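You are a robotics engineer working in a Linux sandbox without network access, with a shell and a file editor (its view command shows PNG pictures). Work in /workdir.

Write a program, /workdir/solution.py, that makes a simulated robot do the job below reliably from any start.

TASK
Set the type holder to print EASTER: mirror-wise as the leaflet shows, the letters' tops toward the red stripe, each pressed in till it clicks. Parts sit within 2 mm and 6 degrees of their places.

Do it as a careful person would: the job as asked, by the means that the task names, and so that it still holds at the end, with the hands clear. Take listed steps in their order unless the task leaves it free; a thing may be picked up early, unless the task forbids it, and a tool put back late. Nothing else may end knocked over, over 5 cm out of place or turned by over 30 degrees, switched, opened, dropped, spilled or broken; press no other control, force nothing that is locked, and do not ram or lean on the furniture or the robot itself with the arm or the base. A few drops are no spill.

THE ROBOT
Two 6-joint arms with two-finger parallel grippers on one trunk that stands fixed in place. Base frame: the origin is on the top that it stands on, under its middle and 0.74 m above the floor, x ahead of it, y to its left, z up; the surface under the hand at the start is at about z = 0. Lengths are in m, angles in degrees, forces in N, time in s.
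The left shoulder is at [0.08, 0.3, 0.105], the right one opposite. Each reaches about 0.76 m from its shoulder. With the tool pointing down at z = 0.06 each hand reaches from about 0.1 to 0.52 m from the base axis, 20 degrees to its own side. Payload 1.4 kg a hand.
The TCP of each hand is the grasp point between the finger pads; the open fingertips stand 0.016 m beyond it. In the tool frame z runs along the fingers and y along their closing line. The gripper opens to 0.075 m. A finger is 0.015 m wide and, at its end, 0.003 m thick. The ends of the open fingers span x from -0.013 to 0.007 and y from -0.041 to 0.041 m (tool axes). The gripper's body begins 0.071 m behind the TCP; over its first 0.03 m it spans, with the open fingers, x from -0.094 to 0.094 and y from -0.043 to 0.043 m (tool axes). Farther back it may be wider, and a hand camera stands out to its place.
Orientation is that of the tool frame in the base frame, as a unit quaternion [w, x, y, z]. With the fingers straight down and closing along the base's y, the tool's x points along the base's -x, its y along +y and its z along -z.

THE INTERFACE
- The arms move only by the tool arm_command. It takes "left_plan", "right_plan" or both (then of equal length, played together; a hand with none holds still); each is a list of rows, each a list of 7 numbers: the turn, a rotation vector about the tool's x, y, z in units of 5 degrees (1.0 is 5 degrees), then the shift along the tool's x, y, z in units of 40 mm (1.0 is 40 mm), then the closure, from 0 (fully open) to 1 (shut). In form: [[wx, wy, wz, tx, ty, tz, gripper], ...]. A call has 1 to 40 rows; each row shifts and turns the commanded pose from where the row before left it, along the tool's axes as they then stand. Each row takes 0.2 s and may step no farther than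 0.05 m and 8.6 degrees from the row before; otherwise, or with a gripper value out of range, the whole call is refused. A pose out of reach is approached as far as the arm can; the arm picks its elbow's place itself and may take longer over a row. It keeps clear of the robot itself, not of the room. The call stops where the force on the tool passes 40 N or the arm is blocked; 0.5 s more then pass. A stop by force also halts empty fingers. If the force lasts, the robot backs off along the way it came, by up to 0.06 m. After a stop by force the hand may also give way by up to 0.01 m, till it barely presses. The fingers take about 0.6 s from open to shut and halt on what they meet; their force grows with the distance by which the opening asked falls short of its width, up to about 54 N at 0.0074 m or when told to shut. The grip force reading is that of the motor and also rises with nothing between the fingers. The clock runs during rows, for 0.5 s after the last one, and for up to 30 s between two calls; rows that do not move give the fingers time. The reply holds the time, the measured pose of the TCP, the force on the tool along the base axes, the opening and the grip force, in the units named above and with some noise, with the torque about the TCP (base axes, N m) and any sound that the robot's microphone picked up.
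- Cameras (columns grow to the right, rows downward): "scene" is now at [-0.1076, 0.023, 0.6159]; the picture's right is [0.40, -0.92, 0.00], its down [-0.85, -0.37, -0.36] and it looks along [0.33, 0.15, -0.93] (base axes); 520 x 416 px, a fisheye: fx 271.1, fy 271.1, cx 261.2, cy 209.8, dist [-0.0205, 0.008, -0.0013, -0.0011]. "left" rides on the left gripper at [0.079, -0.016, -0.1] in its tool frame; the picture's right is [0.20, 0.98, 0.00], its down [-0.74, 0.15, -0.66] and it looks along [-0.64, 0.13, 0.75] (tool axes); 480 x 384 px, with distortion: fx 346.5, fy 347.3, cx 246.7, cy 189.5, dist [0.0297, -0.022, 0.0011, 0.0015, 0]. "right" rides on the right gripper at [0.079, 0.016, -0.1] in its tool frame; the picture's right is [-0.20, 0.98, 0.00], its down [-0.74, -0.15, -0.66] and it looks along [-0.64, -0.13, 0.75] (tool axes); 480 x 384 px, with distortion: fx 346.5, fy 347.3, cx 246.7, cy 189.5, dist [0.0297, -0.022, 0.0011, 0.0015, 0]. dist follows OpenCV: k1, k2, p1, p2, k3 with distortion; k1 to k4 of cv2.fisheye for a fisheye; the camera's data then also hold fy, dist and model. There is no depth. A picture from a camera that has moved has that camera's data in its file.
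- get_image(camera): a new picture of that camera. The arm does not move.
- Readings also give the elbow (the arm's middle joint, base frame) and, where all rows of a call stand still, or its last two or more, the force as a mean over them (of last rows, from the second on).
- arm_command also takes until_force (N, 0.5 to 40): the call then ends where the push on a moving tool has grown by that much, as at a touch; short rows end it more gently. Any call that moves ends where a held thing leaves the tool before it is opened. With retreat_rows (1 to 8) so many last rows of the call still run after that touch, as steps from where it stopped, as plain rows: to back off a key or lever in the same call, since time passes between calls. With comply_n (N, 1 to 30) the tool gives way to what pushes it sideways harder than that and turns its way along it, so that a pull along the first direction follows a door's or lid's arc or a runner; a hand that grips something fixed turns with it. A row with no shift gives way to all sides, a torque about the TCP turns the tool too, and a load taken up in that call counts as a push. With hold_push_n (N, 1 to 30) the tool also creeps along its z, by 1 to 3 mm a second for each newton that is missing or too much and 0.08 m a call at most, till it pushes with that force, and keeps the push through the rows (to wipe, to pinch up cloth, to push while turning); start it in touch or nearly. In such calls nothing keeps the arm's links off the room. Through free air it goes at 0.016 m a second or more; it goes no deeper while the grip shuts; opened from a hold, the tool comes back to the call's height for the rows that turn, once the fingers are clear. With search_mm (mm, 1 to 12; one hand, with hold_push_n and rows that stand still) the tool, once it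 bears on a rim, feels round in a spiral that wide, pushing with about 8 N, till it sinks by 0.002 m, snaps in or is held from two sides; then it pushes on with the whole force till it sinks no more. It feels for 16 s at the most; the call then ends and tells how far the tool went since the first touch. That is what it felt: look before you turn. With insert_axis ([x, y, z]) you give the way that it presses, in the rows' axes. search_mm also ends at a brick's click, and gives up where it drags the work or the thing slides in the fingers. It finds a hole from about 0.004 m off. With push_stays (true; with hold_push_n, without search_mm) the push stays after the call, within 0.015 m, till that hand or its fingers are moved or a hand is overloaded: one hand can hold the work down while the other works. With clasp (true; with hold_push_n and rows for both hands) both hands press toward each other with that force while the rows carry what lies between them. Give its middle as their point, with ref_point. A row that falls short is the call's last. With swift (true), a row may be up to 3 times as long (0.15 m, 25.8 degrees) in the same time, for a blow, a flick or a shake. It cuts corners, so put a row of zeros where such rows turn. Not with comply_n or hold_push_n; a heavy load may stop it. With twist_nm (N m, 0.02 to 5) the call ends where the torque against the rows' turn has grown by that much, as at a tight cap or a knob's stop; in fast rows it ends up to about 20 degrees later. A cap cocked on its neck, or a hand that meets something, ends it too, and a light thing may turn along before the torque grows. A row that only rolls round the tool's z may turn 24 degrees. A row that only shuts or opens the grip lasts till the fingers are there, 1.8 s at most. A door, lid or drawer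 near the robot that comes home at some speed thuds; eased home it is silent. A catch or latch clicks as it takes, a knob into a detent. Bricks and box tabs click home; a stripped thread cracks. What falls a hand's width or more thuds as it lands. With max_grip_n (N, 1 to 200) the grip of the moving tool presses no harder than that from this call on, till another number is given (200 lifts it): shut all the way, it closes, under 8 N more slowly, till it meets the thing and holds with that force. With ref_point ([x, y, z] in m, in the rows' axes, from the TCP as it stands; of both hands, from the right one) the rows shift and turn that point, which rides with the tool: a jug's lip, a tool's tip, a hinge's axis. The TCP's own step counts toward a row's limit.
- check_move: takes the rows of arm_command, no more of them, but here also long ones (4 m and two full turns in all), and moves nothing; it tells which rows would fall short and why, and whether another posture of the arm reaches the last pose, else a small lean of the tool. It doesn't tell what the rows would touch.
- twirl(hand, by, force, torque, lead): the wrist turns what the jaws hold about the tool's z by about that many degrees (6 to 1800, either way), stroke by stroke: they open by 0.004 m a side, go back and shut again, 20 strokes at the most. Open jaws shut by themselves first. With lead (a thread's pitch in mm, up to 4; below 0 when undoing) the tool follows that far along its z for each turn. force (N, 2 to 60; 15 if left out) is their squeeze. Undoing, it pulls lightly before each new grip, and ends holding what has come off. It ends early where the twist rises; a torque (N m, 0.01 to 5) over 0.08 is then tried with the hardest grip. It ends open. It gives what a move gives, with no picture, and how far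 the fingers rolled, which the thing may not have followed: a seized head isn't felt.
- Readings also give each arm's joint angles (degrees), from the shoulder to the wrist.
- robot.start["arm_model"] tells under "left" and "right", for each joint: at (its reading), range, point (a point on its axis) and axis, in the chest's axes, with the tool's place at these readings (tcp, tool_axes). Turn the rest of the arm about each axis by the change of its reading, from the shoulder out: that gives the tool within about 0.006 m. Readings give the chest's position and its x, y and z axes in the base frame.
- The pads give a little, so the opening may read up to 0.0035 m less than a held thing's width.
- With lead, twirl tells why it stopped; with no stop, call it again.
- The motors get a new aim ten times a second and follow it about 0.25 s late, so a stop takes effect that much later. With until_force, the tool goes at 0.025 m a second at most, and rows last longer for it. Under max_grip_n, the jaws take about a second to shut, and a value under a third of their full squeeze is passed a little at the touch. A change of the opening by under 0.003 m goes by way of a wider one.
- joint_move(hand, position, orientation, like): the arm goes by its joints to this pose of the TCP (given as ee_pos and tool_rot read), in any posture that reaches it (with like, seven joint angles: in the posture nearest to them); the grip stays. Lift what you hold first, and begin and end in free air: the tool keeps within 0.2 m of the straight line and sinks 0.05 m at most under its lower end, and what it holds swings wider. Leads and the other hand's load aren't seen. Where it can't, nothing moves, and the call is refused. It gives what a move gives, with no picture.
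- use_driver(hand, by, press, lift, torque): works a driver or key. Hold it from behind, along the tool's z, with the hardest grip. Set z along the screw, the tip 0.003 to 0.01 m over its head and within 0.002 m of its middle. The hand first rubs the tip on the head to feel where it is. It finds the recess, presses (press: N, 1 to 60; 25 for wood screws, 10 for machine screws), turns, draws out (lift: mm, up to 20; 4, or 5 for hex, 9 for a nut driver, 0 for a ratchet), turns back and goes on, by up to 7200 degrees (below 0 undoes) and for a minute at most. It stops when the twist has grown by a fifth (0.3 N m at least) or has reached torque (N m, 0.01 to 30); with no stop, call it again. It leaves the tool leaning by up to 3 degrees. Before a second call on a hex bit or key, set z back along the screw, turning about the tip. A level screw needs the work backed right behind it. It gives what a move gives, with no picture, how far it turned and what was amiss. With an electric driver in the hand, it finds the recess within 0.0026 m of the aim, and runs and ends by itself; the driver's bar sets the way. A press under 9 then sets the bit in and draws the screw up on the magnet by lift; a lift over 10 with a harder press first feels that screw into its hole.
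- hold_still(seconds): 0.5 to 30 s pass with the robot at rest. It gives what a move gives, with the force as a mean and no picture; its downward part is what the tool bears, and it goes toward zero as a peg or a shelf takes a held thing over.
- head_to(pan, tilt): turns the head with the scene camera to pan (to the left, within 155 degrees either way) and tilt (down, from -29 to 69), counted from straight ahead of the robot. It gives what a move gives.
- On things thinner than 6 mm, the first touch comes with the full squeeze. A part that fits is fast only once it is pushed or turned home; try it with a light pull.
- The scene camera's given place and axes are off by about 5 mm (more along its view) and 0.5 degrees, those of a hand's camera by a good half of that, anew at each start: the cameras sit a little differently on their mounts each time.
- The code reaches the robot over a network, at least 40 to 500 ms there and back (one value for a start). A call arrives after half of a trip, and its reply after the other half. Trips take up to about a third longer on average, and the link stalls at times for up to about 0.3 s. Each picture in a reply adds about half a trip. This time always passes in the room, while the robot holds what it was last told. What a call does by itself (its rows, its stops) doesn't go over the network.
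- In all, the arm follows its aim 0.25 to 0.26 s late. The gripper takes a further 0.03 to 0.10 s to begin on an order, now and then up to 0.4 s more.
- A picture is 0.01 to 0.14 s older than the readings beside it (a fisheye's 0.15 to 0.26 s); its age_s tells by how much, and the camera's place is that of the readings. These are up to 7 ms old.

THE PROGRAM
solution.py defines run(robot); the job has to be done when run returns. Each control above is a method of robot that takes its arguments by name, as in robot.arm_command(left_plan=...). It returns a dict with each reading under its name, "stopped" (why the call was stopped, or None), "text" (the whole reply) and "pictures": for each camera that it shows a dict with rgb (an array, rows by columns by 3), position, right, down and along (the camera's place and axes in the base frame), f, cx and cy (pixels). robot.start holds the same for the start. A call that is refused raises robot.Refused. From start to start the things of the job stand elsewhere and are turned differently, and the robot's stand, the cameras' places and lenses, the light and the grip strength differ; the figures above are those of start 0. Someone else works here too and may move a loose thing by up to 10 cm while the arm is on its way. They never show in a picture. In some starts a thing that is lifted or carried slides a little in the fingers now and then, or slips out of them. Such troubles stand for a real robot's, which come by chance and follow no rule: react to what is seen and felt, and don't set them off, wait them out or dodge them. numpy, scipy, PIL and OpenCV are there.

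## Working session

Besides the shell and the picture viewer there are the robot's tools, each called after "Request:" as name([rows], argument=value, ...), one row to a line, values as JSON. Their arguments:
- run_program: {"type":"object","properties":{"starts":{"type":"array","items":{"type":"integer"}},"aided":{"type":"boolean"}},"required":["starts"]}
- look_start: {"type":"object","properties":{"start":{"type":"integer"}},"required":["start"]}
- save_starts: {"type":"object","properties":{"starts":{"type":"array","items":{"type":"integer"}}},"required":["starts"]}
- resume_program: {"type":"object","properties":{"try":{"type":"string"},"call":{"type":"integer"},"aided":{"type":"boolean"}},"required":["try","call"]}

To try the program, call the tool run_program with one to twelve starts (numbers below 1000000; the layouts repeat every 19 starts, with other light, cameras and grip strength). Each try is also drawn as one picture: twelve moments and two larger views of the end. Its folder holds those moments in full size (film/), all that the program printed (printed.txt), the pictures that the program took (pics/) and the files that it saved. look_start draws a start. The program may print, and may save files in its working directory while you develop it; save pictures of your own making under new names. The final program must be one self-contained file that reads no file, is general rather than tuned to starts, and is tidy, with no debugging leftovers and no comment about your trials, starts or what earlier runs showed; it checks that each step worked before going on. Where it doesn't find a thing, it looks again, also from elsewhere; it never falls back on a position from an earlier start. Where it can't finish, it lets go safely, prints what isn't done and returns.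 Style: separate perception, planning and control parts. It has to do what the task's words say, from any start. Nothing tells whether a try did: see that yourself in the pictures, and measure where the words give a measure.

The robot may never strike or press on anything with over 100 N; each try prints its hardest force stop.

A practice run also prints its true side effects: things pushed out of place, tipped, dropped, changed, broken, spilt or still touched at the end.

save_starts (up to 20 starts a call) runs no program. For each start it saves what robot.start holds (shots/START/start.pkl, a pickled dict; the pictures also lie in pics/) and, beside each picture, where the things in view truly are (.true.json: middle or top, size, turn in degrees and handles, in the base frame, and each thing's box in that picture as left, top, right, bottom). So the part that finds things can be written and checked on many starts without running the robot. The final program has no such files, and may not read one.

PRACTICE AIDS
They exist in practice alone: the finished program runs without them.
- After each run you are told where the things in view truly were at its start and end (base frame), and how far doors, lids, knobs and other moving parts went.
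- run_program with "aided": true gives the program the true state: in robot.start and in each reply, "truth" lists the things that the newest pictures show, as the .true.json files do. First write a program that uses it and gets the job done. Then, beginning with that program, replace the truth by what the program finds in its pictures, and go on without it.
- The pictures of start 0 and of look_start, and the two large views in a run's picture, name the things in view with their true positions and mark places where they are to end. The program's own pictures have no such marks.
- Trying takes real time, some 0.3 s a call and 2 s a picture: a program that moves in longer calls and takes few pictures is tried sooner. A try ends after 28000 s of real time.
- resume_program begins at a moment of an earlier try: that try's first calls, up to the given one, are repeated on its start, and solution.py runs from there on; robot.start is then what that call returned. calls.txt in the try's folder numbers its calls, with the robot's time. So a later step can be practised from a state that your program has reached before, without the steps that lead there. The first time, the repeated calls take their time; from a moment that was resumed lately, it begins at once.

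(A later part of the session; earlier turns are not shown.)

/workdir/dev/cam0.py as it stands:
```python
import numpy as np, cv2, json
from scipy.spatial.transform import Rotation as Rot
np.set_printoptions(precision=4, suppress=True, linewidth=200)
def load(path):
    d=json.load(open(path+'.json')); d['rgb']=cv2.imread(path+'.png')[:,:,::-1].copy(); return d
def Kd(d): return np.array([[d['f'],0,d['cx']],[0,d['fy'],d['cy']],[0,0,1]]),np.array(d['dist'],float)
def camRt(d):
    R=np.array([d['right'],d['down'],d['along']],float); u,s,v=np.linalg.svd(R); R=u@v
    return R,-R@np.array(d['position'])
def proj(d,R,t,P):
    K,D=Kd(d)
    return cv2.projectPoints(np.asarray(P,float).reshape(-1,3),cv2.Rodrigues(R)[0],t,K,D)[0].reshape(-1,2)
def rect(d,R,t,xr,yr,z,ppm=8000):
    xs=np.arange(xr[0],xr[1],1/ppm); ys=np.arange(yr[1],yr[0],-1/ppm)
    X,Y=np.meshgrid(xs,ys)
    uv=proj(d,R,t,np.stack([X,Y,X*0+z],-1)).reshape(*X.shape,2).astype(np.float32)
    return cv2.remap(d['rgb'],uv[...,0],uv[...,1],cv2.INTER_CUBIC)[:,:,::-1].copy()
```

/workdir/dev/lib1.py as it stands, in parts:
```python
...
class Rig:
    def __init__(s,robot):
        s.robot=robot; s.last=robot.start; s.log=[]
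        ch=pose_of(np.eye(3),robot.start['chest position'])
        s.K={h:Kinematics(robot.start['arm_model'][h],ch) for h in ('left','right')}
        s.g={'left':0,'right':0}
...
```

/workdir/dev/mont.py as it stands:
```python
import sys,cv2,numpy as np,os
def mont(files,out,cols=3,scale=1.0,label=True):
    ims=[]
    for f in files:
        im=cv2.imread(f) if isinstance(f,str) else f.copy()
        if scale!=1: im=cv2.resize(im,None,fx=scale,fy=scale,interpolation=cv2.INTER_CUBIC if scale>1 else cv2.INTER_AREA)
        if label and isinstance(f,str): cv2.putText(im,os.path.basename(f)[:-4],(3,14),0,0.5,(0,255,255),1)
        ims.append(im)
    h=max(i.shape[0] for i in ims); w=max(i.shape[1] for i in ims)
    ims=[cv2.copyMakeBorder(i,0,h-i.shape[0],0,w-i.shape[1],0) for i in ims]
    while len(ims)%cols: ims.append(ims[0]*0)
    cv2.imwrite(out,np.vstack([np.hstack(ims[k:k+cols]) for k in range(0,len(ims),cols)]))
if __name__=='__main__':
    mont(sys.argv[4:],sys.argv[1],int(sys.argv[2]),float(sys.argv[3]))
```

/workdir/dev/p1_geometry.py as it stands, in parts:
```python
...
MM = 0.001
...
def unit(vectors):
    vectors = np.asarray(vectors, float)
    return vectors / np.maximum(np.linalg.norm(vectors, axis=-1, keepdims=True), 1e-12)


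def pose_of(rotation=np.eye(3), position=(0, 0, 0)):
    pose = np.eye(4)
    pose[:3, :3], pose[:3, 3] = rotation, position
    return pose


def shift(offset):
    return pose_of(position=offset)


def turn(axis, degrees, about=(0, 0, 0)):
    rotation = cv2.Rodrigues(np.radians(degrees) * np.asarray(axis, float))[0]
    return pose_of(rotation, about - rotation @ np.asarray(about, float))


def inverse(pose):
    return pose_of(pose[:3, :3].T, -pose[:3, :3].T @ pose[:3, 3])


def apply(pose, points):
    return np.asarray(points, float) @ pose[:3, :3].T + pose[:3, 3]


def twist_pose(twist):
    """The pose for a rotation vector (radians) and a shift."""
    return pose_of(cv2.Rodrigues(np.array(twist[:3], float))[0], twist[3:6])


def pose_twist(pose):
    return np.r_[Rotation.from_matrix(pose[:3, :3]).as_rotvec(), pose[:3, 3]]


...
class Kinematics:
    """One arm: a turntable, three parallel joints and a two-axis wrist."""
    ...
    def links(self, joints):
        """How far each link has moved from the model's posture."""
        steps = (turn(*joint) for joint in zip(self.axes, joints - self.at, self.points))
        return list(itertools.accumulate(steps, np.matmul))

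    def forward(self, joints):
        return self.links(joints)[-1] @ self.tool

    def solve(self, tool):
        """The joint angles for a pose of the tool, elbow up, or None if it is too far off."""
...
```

View /workdir/view/m.png

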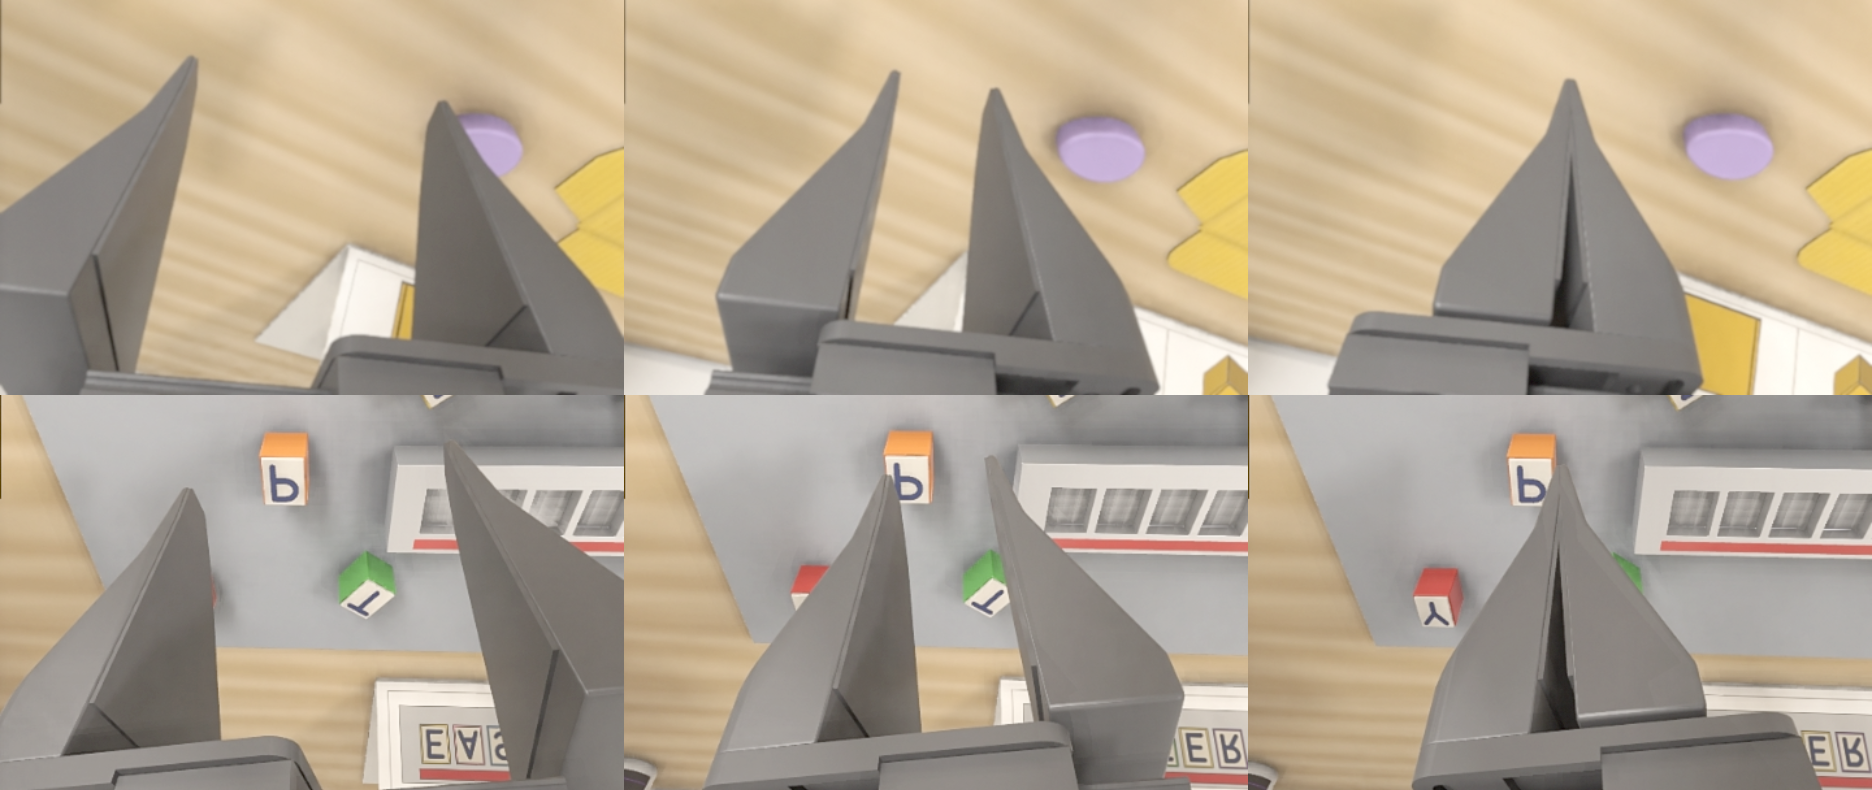

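```bash
cd /workdir; cat > dev/tri.py <<'EOF'
import sys,pickle; sys.path.insert(0,'dev')
from p1_geometry import *
from cam0 import camRt,proj
np.set_printoptions(precision=1, suppress=True, linewidth=200)
st,log=pickle.load(open('runs/006_start18/log.pkl','rb'))
V=[log[i] for i in (13,19,23,14,20,24)]
def tri(name,obs):
    def res(p):
        out=[]
        for (x,y,sg) in obs:
            i=int(x//624)+3*int(y//395); c,r,im=V[i]
            uv=np.array([x%624,y%395])/1.3+[0,80]
            w=r[c+'_tool_rot']; T=pose_of(Rotation.from_quat([*w[1:],w[0]]).as_matrix(),r[c+'_ee_pos'])
            R,t=camRt(im)
            out+=list(proj(im,R,t,apply(T,[p[0],sg*(p[1]+r[c+'_finger_gap']/2),p[2]]))[0]-uv)
        return out
    s=least_squares(res,[0,0,0.0]); print(name,s.x*1e3,s.fun)
tri('apex',[(192,57,-1),(443,101,1),(896,70,-1),(995,88,1),(188,489,-1),(449,440,1),(886,476,-1),(991,456,1)])
tri('knee',[(148,104,-1),(867,121,-1),(1547,134,-1),(1024,147,1),(1595,137,1),(497,490,1),(1024,510,1),(848,535,-1)])
tri('shoulder',[(732,259,-1),(1443,266,-1),(1167,655,1),(1696,662,1),(1117,277,1),(1673,266,1)])
tri('base out',[(718,294,-1),(1184,694,1)])
tri('base in',[(68,292,-1),(838,303,-1),(587,691,1),(1051,706,1)])
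tri('back tip',[(428,126,1),(983,112,1),(204,514,-1),(896,498,-1)])
tri('notch',[(96,255,-1),(851,270,-1),(557,650,1),(1032,665,1),(93,704,-1),(835,686,-1)])
EOF
python3 dev/tri.py
```

```text
apex [ 6.4  1.7 15.8] [ 1.6 -5.3  5.3 -4.   3.1 -4.1  5.5 -3.9  6.2  2.9  2.3  5.5  5.5  3.7  3.5  4.9]
knee [  6.6   7.2 -11.1] [-0.1 -2.1  2.7 -2.9  1.4 -6.2  6.2 -2.9  6.5 -1.8  1.7  6.8  1.8  4.  12.6  4.9]
shoulder [ -7.6  27.6 -43.5] [ 11.2  -6.9  -3.8  -6.7 -11.2  -5.1   7.9  -4.8  -0.3  13.    7.2  15.7]
base out [  7.4  24.9 -61.9] [ 0.1  0.4  0.1 -0.4]
base in [  7.2   5.3 -61.7] [-1.5 -1.2  4.5  2.5 -1.9 -0.5  5.  -0.7]
back tip [-5.5  1.9 18.7] [ 4.9 -4.9  6.4 -3.   5.5  1.9  5.8  5.9]
notch [ 11.1   3.3 -56.7] [-5.6 -3.5  8.7 -1.8  3.4  0.   5.1  1.2  2.2 -0.4  6.   2.6]
```

```bash
cd /workdir; cat > dev/p2_models.py <<'EOF'
# ======================================================================================
# The shapes of the things and of the hand.
# ======================================================================================


@dataclass
class Edges:
    """Points on an object's edges; cue names the picture channel that rises toward inward."""

    points: np.ndarray
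    along: np.ndarray
    inward: np.ndarray
    cue: np.ndarray

    def __add__(self, other):
        return Edges(*(np.concatenate(pair) for pair in zip(vars(self).values(), vars(other).values())))

    def __getitem__(self, chosen):
        return Edges(*(values[chosen] for values in vars(self).values()))


def line_edges(start, end, inward, cue, spacing=1.5 * MM, trim=1.0 * MM):
    start, end = np.asarray(start, float), np.asarray(end, float)
    length, along = np.linalg.norm(end - start), unit(end - start)
    steps = np.linspace(trim, length - trim, max(2, int(length / spacing)))
    count = (len(steps), 1)
    return Edges(start + steps[:, None] * along, np.tile(along, count), np.tile(inward, count),
                 np.full(len(steps), cue, "U8"))


def rectangle_edges(centre, half_size, cue, sign=1, spacing=1.5 * MM):
    """A level rectangle whose cue is higher inside (sign 1) or outside (sign -1)."""
    corners = centre + np.array([[1, 1, 0], [-1, 1, 0], [-1, -1, 0], [1, -1, 0]]) * [*half_size, 0]
    sides = [line_edges(a, b, sign * unit(centre - (a + b) / 2), cue, spacing)
             for a, b in zip(corners, np.roll(corners, -1, 0))]
    return sum(sides[1:], sides[0])


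def box_corners(low, high):
    return np.array(list(itertools.product(*zip(low, high))), float)


# The holder's frame: origin in the middle of its top, y toward the red stripe, z up.
WORD = "EASTER"
HOLDER_HALF = np.array([95, 28]) * MM
HOLDER_HEIGHT = 22 * MM
BOARD_THICKNESS = 6 * MM
BOARD_MIDDLE = np.array([0, 25]) * MM
BOARD_HALF = np.array([280, 120]) * MM
HOLDER_TOP = BOARD_THICKNESS + HOLDER_HEIGHT
SLOT_HALF = np.array([11.4, 14.4]) * MM
SLOT_DEPTH = 8 * MM
STRIPE_MIDDLE = np.array([0, 21.6, 0.1]) * MM
STRIPE_HALF = np.array([81, 3.5]) * MM
# Type is set from right to left, so that its print reads from left to right.
SLOT_MIDDLES = np.array([[27 * MM * ((len(WORD) - 1) / 2 - i), 0, 0] for i in range(len(WORD))])

STRIPE_EDGES = rectangle_edges(STRIPE_MIDDLE, STRIPE_HALF, "red", spacing=2 * MM)
HOLDER_EDGES = sum((rectangle_edges(middle, SLOT_HALF, "light", -1, 2.5 * MM) for middle in SLOT_MIDDLES),
                   STRIPE_EDGES + rectangle_edges(np.zeros(3), HOLDER_HALF, "light", spacing=2.5 * MM))

# A finger as cross-sections (z, least x, most x, inner y, outer y), y counted from its pad.
FINGER_SECTIONS = np.array([[16, -6, 7, 0, 3], [8, -13, 7, 0, 4], [-11, -36, 7, 0, 7.5],
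                            [-48, -85, 8, 3, 27], [-62, -90, 8, 5, 27]]) * MM
FINGER_TIP = FINGER_SECTIONS[0, 0]
FULL_OPENING = 75 * MM
HAND_BODY = (np.array([-92, -70, -100]) * MM, np.array([14, 70, -60]) * MM)


def finger_parts(opening):
    """The corners of convex pieces that make up both fingers, in the tool's frame."""
    parts = []
    for side in (1, -1):
        rings = [[[x, side * (opening / 2 + y), z] for x in (back, front) for y in (inner, outer)]
                 for z, back, front, inner, outer in FINGER_SECTIONS]
        parts += [np.array(lower + upper) for lower, upper in zip(rings, rings[1:])]
    return parts

EOF
cat > dev/p3_perception.py <<'EOF'
# ======================================================================================
# Perception.
# ======================================================================================


class View:
    """One picture, with its lens, its colour channels and the pixels that something hides."""

    def __init__(self, picture):
        self.rgb = picture["rgb"].astype(np.float32)
        axes = np.array([picture[name] for name in ("right", "down", "along")]).T
        self.read_pose = pose_of(Rotation.from_matrix(axes).as_matrix(), picture["position"])
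        self.focal = np.array([picture["f"], picture.get("fy", picture["f"])])
        self.centre = np.array([picture["cx"], picture["cy"]])
        self.dist = np.array(picture.get("dist", np.zeros(5)), float)
        self.fisheye = picture.get("model") == "fisheye"
        self.hidden = np.ones(self.rgb.shape[:2], np.uint8)
        self.hidden[3:-3, 3:-3] = 0
        self.channels = {}

    def project(self, points):
        """Pixels of points that are given in the camera's frame."""
        flat = points[..., :2] / np.maximum(points[..., 2:], 0.01)
        squared = np.sum(flat * flat, -1, keepdims=True)
        if self.fisheye:
            radius = np.sqrt(squared) + 1e-9
            angle = np.arctan(radius)
            flat = flat * angle * np.polyval([*self.dist[::-1], 1], angle ** 2) / radius
        else:
            k1, k2, p1, p2, k3 = self.dist
            squared = np.minimum(squared, 1.5)
            tangential = 2 * flat * (flat @ [p2, p1])[..., None] + squared * [p2, p1]
            flat = flat * np.polyval([k3, k2, k1, 1], squared) + tangential
        return flat * self.focal + self.centre

    def rays(self, pixels):
        """Directions of pixels in the camera's frame."""
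        flat = ((np.asarray(pixels, float) - self.centre) / self.focal).reshape(-1, 1, 2)
        undistort = cv2.fisheye.undistortPoints if self.fisheye else cv2.undistortPoints
        flat = undistort(flat, np.eye(3), self.dist).reshape(-1, 2)
        return unit(np.c_[flat, np.ones(len(flat))])

    def on_level(self, camera, pixels, height):
        """Where the rays of pixels meet a level plane, for a camera at this pose."""
        rays = self.rays(pixels) @ camera[:3, :3].T
        return camera[:3, 3] + rays * ((height - camera[2, 3]) / np.minimum(rays[:, 2:], -1e-3))

    def outline(self, points, grow=0):
        """The mask of a convex body with these corners (camera frame), grown by some pixels."""
        mask = np.zeros_like(self.hidden)
        hull = cv2.convexHull(np.round(np.clip(self.project(points), -4000, 4000)).astype(np.int32))
        cv2.fillConvexPoly(mask, hull, 1)
        if grow:
            cv2.polylines(mask, [hull], True, 1, 2 * grow)
        return mask

    def channel(self, cue):
        if cue not in self.channels:
            red, green, blue = np.log(cv2.GaussianBlur(self.rgb, (0, 0), 0.6) + 25).transpose(2, 0, 1)
            light = np.sqrt(cv2.GaussianBlur(self.rgb, (0, 0), 0.6).mean(2) + 10) / 5
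            self.channels.update(red=red - (green + blue) / 2, light=light, dark=-light)
        return self.channels[cue]


def sample(image, pixels):
    """An image's values at pixels that lie between the grid's points."""
    flat = np.asarray(pixels, np.float32).reshape(len(pixels), -1, 2)
    values = cv2.remap(image, flat, None, cv2.INTER_LINEAR, borderMode=cv2.BORDER_REPLICATE)
    return values.reshape(np.shape(pixels)[:-1] + image.shape[2:])


@dataclass
class Fit:
    """A pose in the camera's frame, the share of its edges that were seen, and its information."""

    pose: np.ndarray
    support: float = 0.0
    count: int = 0
    information: np.ndarray = field(default_factory=lambda: np.zeros((6, 6)))


def find_edges(view, edges, pose, reach, hidden):
    """Looks across each visible edge point for the picture's edge, up to reach pixels away."""
    pixels = view.project(apply(pose, edges.points))
    shown = sample(hidden.astype(np.float32), pixels) == 0
    edges, pixels = edges[shown], pixels[shown]
    if not len(pixels):
        return edges, pixels, pixels, np.zeros(0)
    along = unit(view.project(apply(pose, edges.points + 0.1 * MM * edges.along)) - pixels)
    inward = view.project(apply(pose, edges.points + 0.1 * MM * edges.inward)) - pixels
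    normals = along[:, ::-1] * [1, -1]
    normals *= np.sign(np.sum(normals * inward, 1))[:, None]

    steps = np.arange(-reach - 1.5, reach + 1.6, 0.5)
    across = pixels[:, None] + steps[:, None] * normals[:, None]
    profiles = np.zeros(across.shape[:2])
    for cue in set(edges.cue):
        rows = edges.cue == cue
        profiles[rows] = np.mean([sample(view.channel(cue), across[rows] + aside * along[rows, None])
                                  for aside in (-1, 0, 1)], 0)
    rise = profiles[:, 4:] - profiles[:, :-4]
    before, middle, after = rise[:, :-2], rise[:, 1:-1], rise[:, 2:]
    offsets = steps[3:-3]
    peaks = (middle > before) & (middle >= after) & (middle > 0)
    peaks &= sample(hidden.astype(np.float32), across[:, 3:-3]) == 0
    best = np.arange(len(pixels)), np.argmax(peaks * middle * np.exp(-(offsets / reach) ** 2), 1)
    bend = np.minimum(before[best] - 2 * middle[best] + after[best], -1e-6)
    offset = offsets[best[1]] + np.clip(0.25 * (before[best] - after[best]) / bend, -0.25, 0.25)
    strength = peaks[best] * np.clip((middle[best] - 0.02) / 0.1, 0, 1)
    return edges, pixels + offset[:, None] * normals, normals, strength


def fit_edges(view, edges_at, start, spread, reaches, hidden, prior=None):
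    """Moves a pose till the object's edges lie on the picture's.

    edges_at gives the edges for a pose; spread says how far the pose may be from the prior
    (turns and shifts along the object's axes).
    """
    pose, prior = start, start if prior is None else prior
    stiffness = 1 / np.r_[np.radians(spread[:3]), spread[3:]]
    nudges = [twist_pose(1e-5 * axis) for axis in np.eye(6)]
    for reach in reaches:
        edges, found, normals, strength = find_edges(view, edges_at(pose), pose, reach, hidden)
        if np.sum(strength) < 8:
            return Fit(pose)

        def misses(at):
            return np.sum((view.project(apply(at, edges.points)) - found) * normals, 1)

        for scale in reach * np.array([0.6, 0.35, 0.25]):
            miss = misses(pose)
            slopes = np.array([misses(pose @ nudge) - miss for nudge in nudges]).T / 1e-5
            weights = strength / (1 + (miss / scale) ** 2) ** 2 / (1 + scale) ** 2
            information = slopes.T * weights @ slopes
            pull = slopes.T @ (weights * miss) + stiffness ** 2 * pose_twist(inverse(prior) @ pose)
            pose = pose @ twist_pose(-np.linalg.solve(information + np.diag(stiffness ** 2), pull))
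    seen = (np.abs(misses(pose)) < 1) & (strength > 0.2)
    return Fit(pose, seen.mean(), int(seen.sum()), information)


def fit_holder(view, guess, doubt, hidden):
    """The holder's pose in the camera's frame, from a guess that may be off by doubt (m)."""
    spread = np.array([350, 350, 400, 1, 1, 1]) * doubt
    pixels = max(3.0, 2.5 * doubt * view.focal[0] / np.linalg.norm(guess[:3, 3]))
    start = fit_edges(view, lambda _: STRIPE_EDGES, guess, spread, np.geomspace(pixels, 2, 5), hidden).pose
    slides = np.linspace(-1.5, 1.5, 1 + 2 * int(doubt / (3 * MM))) * doubt if doubt > 3 * MM else [0]
    fits = [fit_edges(view, lambda _: HOLDER_EDGES, start @ shift(slide * X), spread,
                      np.geomspace(min(pixels, 10), 1.5, 6), hidden, guess) for slide in slides]
    return max(fits, key=lambda fit: fit.count)

EOF
cat > dev/common.py <<'EOF'
import sys,pickle,glob,time,json,os
sys.path.insert(0,'/workdir/dev')
for f in sorted(glob.glob('/workdir/dev/p[0-9]_*.py')): exec(compile(open(f).read(),f,'exec'),globals())
from mont import mont
np.set_printoptions(precision=2, suppress=True, linewidth=200)
def toolpose(r,h):
    w=r[h+'_tool_rot']; return pose_of(Rotation.from_quat([*w[1:],w[0]]).as_matrix(),r[h+'_ee_pos'])
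def truth_of(start):
    return json.load(open(f'/workdir/shots/{start%19}/pics/000_scene.true.json'))['things']
def true_holder(start):
    t=[t for t in truth_of(start) if t['name']=='type holder'][0]
    return shift([*t['centre'][:2],0.028])@turn(Z,t['yaw'])
def draw(v,pts,I,s=1,col=(0,255,0),r=1):
    for p in v.project(pts): cv2.circle(I,(int(round((p[0]+.5)*s-.5)),int(round((p[1]+.5)*s-.5))),r,col,-1)
def bgr(v,s=1): return cv2.resize(np.clip(v.rgb[:,:,::-1],0,255).astype(np.uint8),None,fx=s,fy=s,interpolation=cv2.INTER_CUBIC)
def tw(T): return pose_twist(T)*[57.3,57.3,57.3,1e3,1e3,1e3]
EOF
cat > dev/t2.py <<'EOF'
from common import *
out=[];ims=[]
for s in (0,12,6,7):
    st,log=pickle.load(open(f'runs/005_start{s}/log.pkl','rb')); H=true_holder(s)
    for c,r,im in log[1:]:
        v=View(im); T=inverse(v.read_pose)@toolpose(r,c)
        for part in finger_parts(r[c+'_finger_gap'])+[box_corners(*HAND_BODY)]: v.hidden|=v.outline(apply(T,part),8)
        t=time.time(); f=fit_holder(v,inverse(v.read_pose)@H,0.008,v.hidden)
        C=H@inverse(f.pose)
        out.append((s,c,r,im,C,f.support,f.count,f.information))
        if f.support<0.75 or len(out)%14==1: print(s,c,round(f.support,2),f.count,tw(inverse(T)@inverse(v.read_pose)@C@T),round(time.time()-t,2))
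        I=bgr(v); I[v.hidden>0]//=2; draw(v,apply(f.pose,HOLDER_EDGES.points),I); ims.append((f.support,I))
pickle.dump(out,open('dev/cal.pkl','wb'))
ims.sort(key=lambda a:a[0]); mont([i for _,i in ims[:8]],'view/m.png',4)
EOF
python3 dev/t2.py
```

```text
0 right 0.96 569 [-0.49 -1.38  3.17 -0.04  2.84  0.04] 0.11
0 left 0.99 426 [-0.1   1.05  2.13 -1.14  1.1   3.46] 0.09
12 right 0.96 345 [ 0.73 -3.14 -4.01 -3.7  -3.26  4.63] 0.08
12 left 1.0 436 [ 0.21  2.37  0.93 -5.1   3.8   1.67] 0.09
6 right 0.97 569 [ 0.96 -0.6   2.82 -6.65 -3.82  7.19] 0.12
6 left 1.0 418 [ 2.32  1.09  1.75  1.28 -1.16  7.33] 0.1
7 right 1.0 446 [-3.76 -0.83 -4.37 11.23  2.6  -3.16] 0.09
7 left 1.0 479 [-1.7  -1.22 -0.87 -6.91  1.44  0.64] 0.09
```

View /workdir/view/m.png

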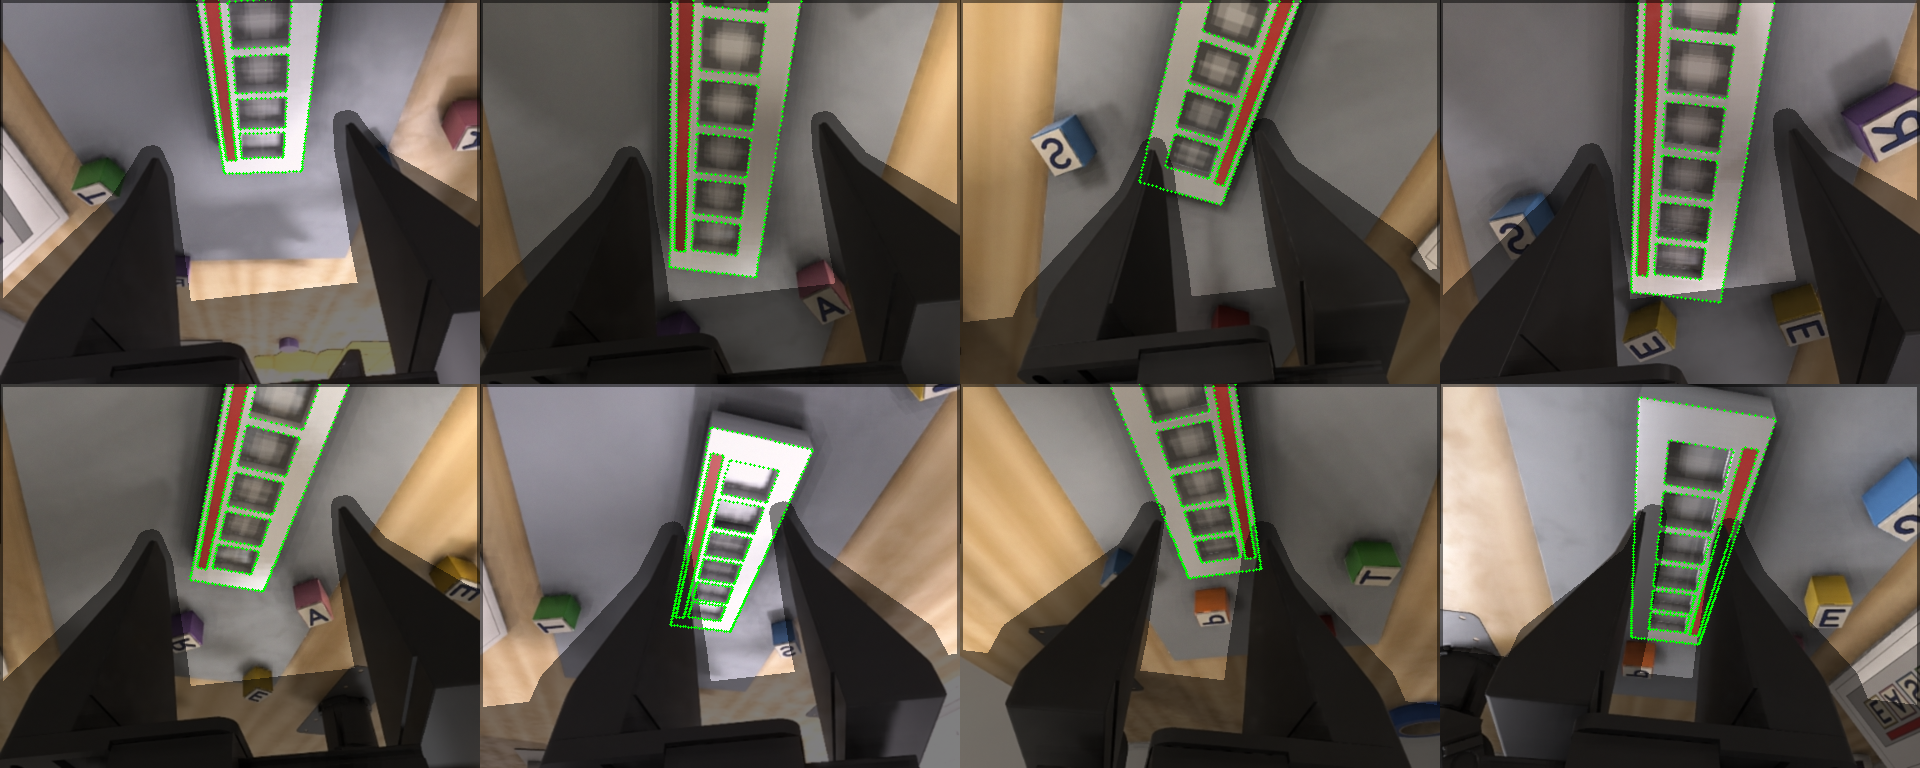

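```bash
cd /workdir; cat > dev/t3.py <<'EOF'
from common import *
out=pickle.load(open('dev/cal.pkl','rb'))
for s in (0,12,6,7):
  st=pickle.load(open(f'shots/{s}/start.pkl','rb'))
  for h in ('right','left'):
    k=Kinematics(st['arm_model'][h],shift(st['chest position']))
    D=[o for o in out if o[0]==s and o[1]==h]
    Q=[];CR=[];CT=[];TT=[]
    for _,c,r,im,C,_,_,_ in D:
        v=View(im); T=toolpose(r,h); Q.append(k.solve(T)); CR.append(v.read_pose); CT.append(C); TT.append(T)
    dirs=[np.sign(Q[i]-Q[i-1]) if i else 0*Q[0] for i in range(len(Q))]
    def arms(q):
        L=k.links(q); com=[apply(L[5]@k.tool,[-0.04,0,-0.13])]; g=[]
        for j in range(6):
            p=apply(L[j],k.points[j]); a=L[j][:3,:3]@k.axes[j]
            g.append(np.cross(com[0]-p,-Z)@a)
        return np.array(g)
    G=[arms(q) for q in Q]
    def res(x,use):
        r=[]
        for q,cr,ct,T,d,g in zip(Q,CR,CT,TT,dirs,G):
            dq=x[:6]+use[0]*x[12:18]*g+use[1]*x[18:24]*d
            pred=twist_pose(use[2]*x[24:30]*[.01745,.01745,.01745,.001,.001,.001])@k.forward(q+dq)@inverse(T)@cr@twist_pose(x[6:12]*[.01745,.01745,.01745,.001,.001,.001])
            F=shift([0,0,0.15])
            r+=list(tw(inverse(pred@F)@ct@F)/[.15,.15,.15,.4,.4,.4])
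        return np.r_[r,x/np.r_[[3]*6,[.3]*3,[3]*3,[5]*6,[1]*6,[1]*3,[5]*3]]
    for use in ((0,0,0),(1,0,0),(0,1,0),(1,1,0),(1,1,1)):
        sol=least_squares(res,np.zeros(30),args=(use,)); e=sol.fun[:-30].reshape(-1,6)*[.15,.15,.15,.4,.4,.4]
        print(s,h,use,'rms',np.sqrt((e**2).mean(0)),*(['\n    off',sol.x[:6],'mount',sol.x[6:12],'\n    sag',sol.x[12:18],'bl',sol.x[18:24]] if use==(1,1,0) else []))
EOF
python3 dev/t3.py
```

```text
0 right (0, 0, 0) rms [0.26 0.35 0.26 0.46 0.93 0.77]
0 right (1, 0, 0) rms [0.24 0.31 0.23 0.4  0.57 0.53]
0 right (0, 1, 0) rms [0.3  0.28 0.25 0.43 0.64 0.73]
0 right (1, 1, 0) rms [0.25 0.28 0.24 0.35 0.52 0.53] 
    off [ 0.27 -1.31  0.44 -0.71  0.93  3.28] mount [-0.11  0.11  0.14  0.06  0.86 -3.74] 
    sag [-0.    3.06  1.44  9.36  9.4  -0.02] bl [-0.07  0.05 -0.03  0.02 -0.06  0.  ]
0 right (1, 1, 1) rms [0.2  0.25 0.19 0.33 0.33 0.49]
0 left (0, 0, 0) rms [0.23 0.19 0.3  0.68 0.78 0.95]
0 left (1, 0, 0) rms [0.2  0.15 0.26 0.7  0.76 0.75]
0 left (0, 1, 0) rms [0.22 0.18 0.31 0.54 0.78 0.78]
0 left (1, 1, 0) rms [0.19 0.14 0.27 0.68 0.68 0.65] 
    off [ 0.67 -0.06 -1.61 -1.18  0.92 -1.5 ] mount [-0.21  0.28  0.33 -2.36 -0.28 -2.14] 
    sag [ 0.    1.42 10.01  1.73 -0.5   0.02] bl [-0.1  -0.03 -0.04  0.01 -0.   -0.02]
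0 left (1, 1, 1) rms [0.15 0.17 0.11 0.34 0.3  0.41]
12 right (0, 0, 0) rms [0.32 0.27 0.23 0.92 0.96 0.78]
12 right (1, 0, 0) rms [0.31 0.28 0.24 0.84 0.73 0.66]
12 right (0, 1, 0) rms [0.33 0.27 0.24 0.88 0.75 0.49]
12 right (1, 1, 0) rms [0.31 0.29 0.25 0.77 0.61 0.46] 
    off [ 0.8   1.22 -3.16  0.99  2.9  -3.6 ] mount [-0.04 -0.1  -0.1  -1.12 -0.34  0.37] 
    sag [ 0.   -0.66  7.44  0.61 -3.13 -0.03] bl [-0.1  -0.04 -0.01 -0.01 -0.04 -0.13]
12 right (1, 1, 1) rms [0.28 0.28 0.25 0.68 0.63 0.47]
12 left (0, 0, 0) rms [0.28 0.32 0.22 0.8  0.54 0.72]
12 left (1, 0, 0) rms [0.24 0.31 0.19 0.81 0.47 0.62]
12 left (0, 1, 0) rms [0.28 0.33 0.21 0.7  0.53 0.63]
12 left (1, 1, 0) rms [0.24 0.31 0.18 0.74 0.5  0.56] 
    off [ 1.07  0.48 -1.17 -1.03  2.13 -0.08] mount [-0.19  0.13  0.13 -1.44  3.36  3.51] 
    sag [-0.   -0.02  5.88  2.2  -5.55 -0.02] bl [-0.03 -0.03 -0.03 -0.02  0.05 -0.06]
12 left (1, 1, 1) rms [0.23 0.32 0.16 0.56 0.48 0.48]
6 right (0, 0, 0) rms [0.29 0.42 0.24 0.94 1.1  0.74]
6 right (1, 0, 0) rms [0.26 0.38 0.21 0.77 0.74 0.6 ]
6 right (0, 1, 0) rms [0.35 0.35 0.19 0.8  0.89 0.61]
6 right (1, 1, 0) rms [0.28 0.34 0.19 0.57 0.76 0.53] 
    off [-0.66 -1.26  0.32  0.17  0.16  1.89] mount [ 0.29 -0.18 -0.08 -1.2  -1.68  3.46] 
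    sag [ 0.    2.52  3.46 10.99  6.65 -0.  ] bl [-0.04 -0.01 -0.12  0.04  0.03  0.01]
6 right (1, 1, 1) rms [0.24 0.29 0.2  0.32 0.3  0.43]
6 left (0, 0, 0) rms [0.25 0.12 0.14 1.17 1.09 0.76]
6 left (1, 0, 0) rms [0.15 0.15 0.16 0.54 0.54 0.5 ]
6 left (0, 1, 0) rms [0.19 0.17 0.15 1.04 1.   0.66]
6 left (1, 1, 0) rms [0.11 0.18 0.12 0.47 0.51 0.43] 
    off [-0.36  1.99 -5.6   2.29  1.37 -1.98] mount [-0.17  0.02  0.04 -0.6  -0.27  8.17] 
    sag [-0.   -1.34 15.55  5.82 -2.78  0.01] bl [-0.13 -0.02 -0.01  0.02 -0.11 -0.1 ]
6 left (1, 1, 1) rms [0.11 0.11 0.08 0.27 0.28 0.31]
7 right (0, 0, 0) rms [0.28 0.54 0.38 1.84 0.84 0.55]
7 right (1, 0, 0) rms [0.29 0.54 0.39 1.78 0.51 0.39]
7 right (0, 1, 0) rms [0.3  0.57 0.42 1.67 0.66 0.52]
7 right (1, 1, 0) rms [0.29 0.56 0.42 1.59 0.53 0.41] 
    off [ 2.31 -1.35  1.76 -2.9   1.98 -2.5 ] mount [ 0.25 -0.23 -0.28  1.49  1.32 -4.44] 
    sag [ 0.    3.34 -3.88 -0.24 -4.1  -0.01] bl [ 0.04  0.    0.   -0.11 -0.    0.02]
7 right (1, 1, 1) rms [0.26 0.58 0.36 1.09 0.43 0.35]
7 left (0, 0, 0) rms [0.2  0.29 0.34 0.96 1.03 0.9 ]
7 left (1, 0, 0) rms [0.22 0.27 0.31 0.86 0.76 0.77]
7 left (0, 1, 0) rms [0.22 0.26 0.35 0.79 1.03 0.88]
7 left (1, 1, 0) rms [0.23 0.24 0.32 0.76 0.78 0.74] 
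    off [ 0.13 -2.94  2.24 -2.85 -1.34  1.64] mount [0.13 0.39 0.24 1.91 4.08 2.17] 
    sag [ 0.    4.67  1.59 -2.47 12.4   0.01] bl [-0.07 -0.06 -0.01  0.03 -0.04  0.01]
7 left (1, 1, 1) rms [0.13 0.19 0.2  0.54 0.32 0.59]
```

```bash
cd /workdir; cat > dev/t4.py <<'EOF'
from common import *
out=pickle.load(open('dev/cal.pkl','rb'))
best={}
for s,c,r,im,C,sup,cnt,_ in out:
    v=View(im); T=inverse(v.read_pose)@toolpose(r,c)
    for part in finger_parts(r[c+'_finger_gap'])+[box_corners(*HAND_BODY)]: v.hidden|=v.outline(apply(T,part),4)
    for t in truth_of(s):
        if t['name'].endswith('block') and t['tilt']==0:
            B=inverse(C)@shift([*t['centre'][:2],t['foot_top_z'][1]])@turn(Z,t['yaw'])
            g=np.stack(np.meshgrid(np.arange(-15,15,.1),np.arange(18,-18,-.1),[0]),-1)[:,:,0]*MM
            uv=v.project(apply(B,g))
            if sample(v.hidden.astype(np.float32),uv[30:-30,30:-30]).max()>0 or B[2,3]<0.05: continue
            q=(-unit(B[:3,3])@B[:3,2])/B[2,3]**2
            best.setdefault(t['name'][7],[]).append((q,np.clip(cv2.remap(v.rgb,uv.astype(np.float32),None,cv2.INTER_CUBIC),0,255)[:,:,::-1].astype(np.uint8)))
ims=[]
for k in range(2):
  for l in 'eastrp':
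    I=sorted(best[l],key=lambda a:-a[0])[k*2][1].copy()
    for x in range(0,300,50): I[::4,x]=(0,255,0)
    for y in range(30,360,50): I[y,::4]=(0,255,0)
    ims.append(I)
mont(ims,'view/m.png',6)
EOF
python3 dev/t4.py
```

```text
(no output)
```

View /workdir/view/m.png

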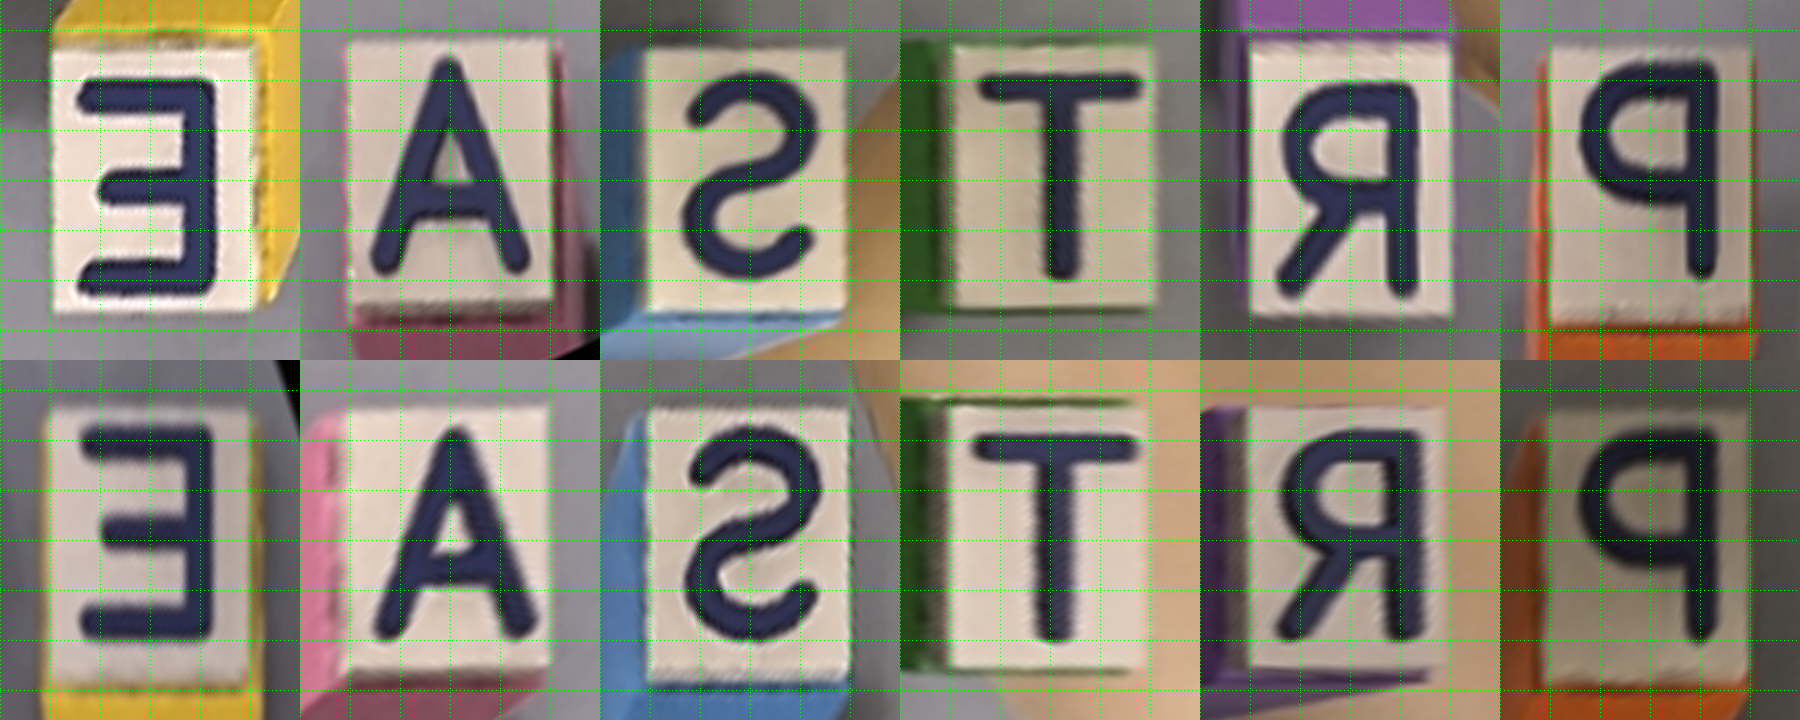

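```bash
cd /workdir; cat > dev/t5.py <<'EOF'
from common import *
import matplotlib; matplotlib.use('Agg'); import matplotlib.pyplot as plt
out=pickle.load(open('dev/cal.pkl','rb'))
col={'e':'y','a':'m','s':'b','t':'g','r':'purple','y':'r','p':'orange'}
fig,ax=plt.subplots(1,2,figsize=(18,9))
for s,c,r,im,C,sup,cnt,_ in out:
    v=View(im); T=inverse(v.read_pose)@toolpose(r,c)
    for part in finger_parts(r[c+'_finger_gap'])+[box_corners(*HAND_BODY)]: v.hidden|=v.outline(apply(T,part),4)
    L=np.log(cv2.GaussianBlur(v.rgb,(0,0),1)+12); ch=np.dstack([L[...,0]-L[...,1],L[...,1]-L[...,2]])
    H=inverse(C)@true_holder(s)
    hp=v.project(apply(H,np.c_[np.linspace(-.09,.09,30),np.full(30,-.021),np.zeros(30)])); hp=hp[sample(v.hidden.astype(np.float32),hp)==0]
    w=np.median(sample(ch,hp),0) if len(hp) else np.zeros(2)
    def put(P,colr,m='.'):
        if P[2]<0.05: return
        uv=v.project(P[None])
        if sample(v.hidden.astype(np.float32),uv)[0]>0: return
        x=sample(ch,uv)[0]; ax[0].plot(*x,m,color=colr); ax[1].plot(*(x-w),m,color=colr)
    for t in truth_of(s):
        if t['name'].endswith('block') and t['tilt']==0:
            B=inverse(C)@shift([*t['centre'][:2],t['foot_top_z'][0]])@turn(Z,t['yaw'])
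            for n,p in ((X,.011),(-X,.011),(Y,.014),(-Y,.014)):
                P=apply(B,n*p+[0,0,.012])
                if -unit(P)@B[:3,:3]@n>0.3: put(P,col[t['name'][7]])
            put(apply(B,[-.008,.002,.026]),'c','+')
    for y in np.arange(-.25,.25,.1): put(apply(H,[y,-.11,-.028]),'brown','x'); put(apply(H,[y,-.08,-.022]),'grey','x')
    put(apply(H,[0,.0215,0]),'k','x')
for a in ax: a.grid(); a.set_aspect('equal')
plt.tight_layout(); plt.savefig('view/m.png',dpi=90)
EOF
python3 dev/t5.py
```

```text
Traceback (most recent call last):
  File "/workdir/dev/t5.py", line 2, in <module>
    import matplotlib; matplotlib.use('Agg'); import matplotlib.pyplot as plt
    ^^^^^^^^^^^^^^^^^
ModuleNotFoundError: No module named 'matplotlib'
```

View /workdir/view/m.png

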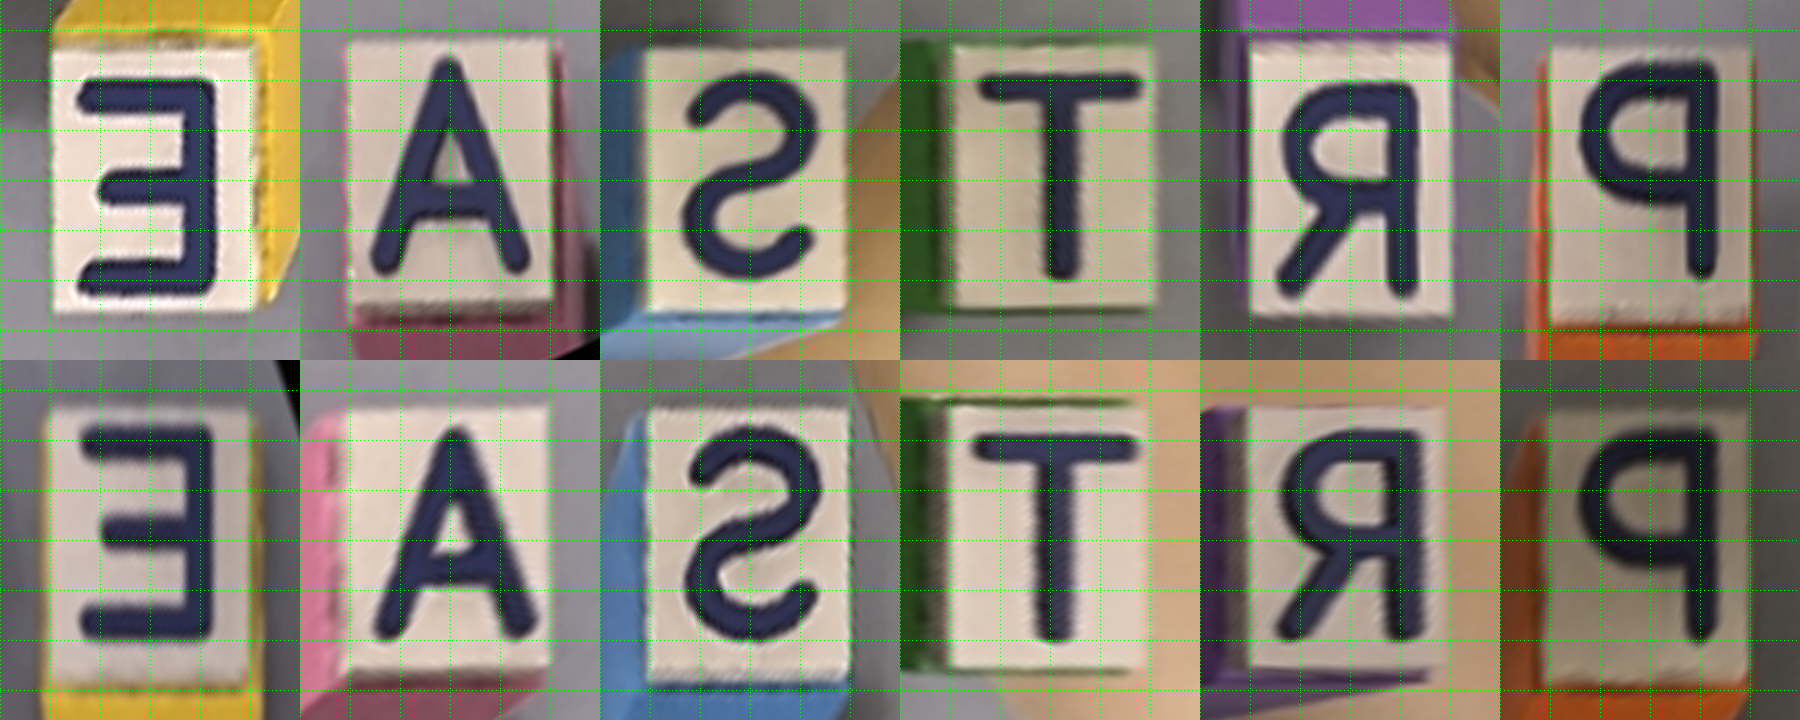

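```bash
cd /workdir; python3 - <<'EOF'
s=open('dev/t5.py').read()
s=s.replace("import matplotlib; matplotlib.use('Agg'); import matplotlib.pyplot as plt\n","""
COL={'y':(0,200,220),'m':(200,100,255),'b':(255,100,0),'g':(0,160,0),'purple':(160,0,110),'r':(0,0,255),'orange':(0,120,255),'c':(200,200,0),'brown':(30,60,100),'grey':(130,130,130),'k':(0,0,0)}
class Ax:
    def __init__(s):
        s.I=np.full((700,640,3),255,np.uint8)
        for v in np.arange(-1.5,2.1,.5):
            cv2.line(s.I,s.p(v,-9),s.p(v,9),(200,200,200) if v else (0,0,0)); cv2.line(s.I,s.p(-9,v),s.p(9,v),(200,200,200) if v else (0,0,0))
    def p(s,x,y): return int(230+x*220),int(430-y*220)
    def plot(s,x,y,m,color): cv2.circle(s.I,s.p(x,y),2,COL[color],-1)
""").replace("fig,ax=plt.subplots(1,2,figsize=(18,9))","ax=[Ax(),Ax()]").replace("for a in ax: a.grid(); a.set_aspect('equal')\nplt.tight_layout(); plt.savefig('view/m.png',dpi=90)","mont([a.I for a in ax],'view/m.png',2)")
open('dev/t5.py','w').write(s)
EOF
python3 dev/t5.py
```

```text
(no output)
```

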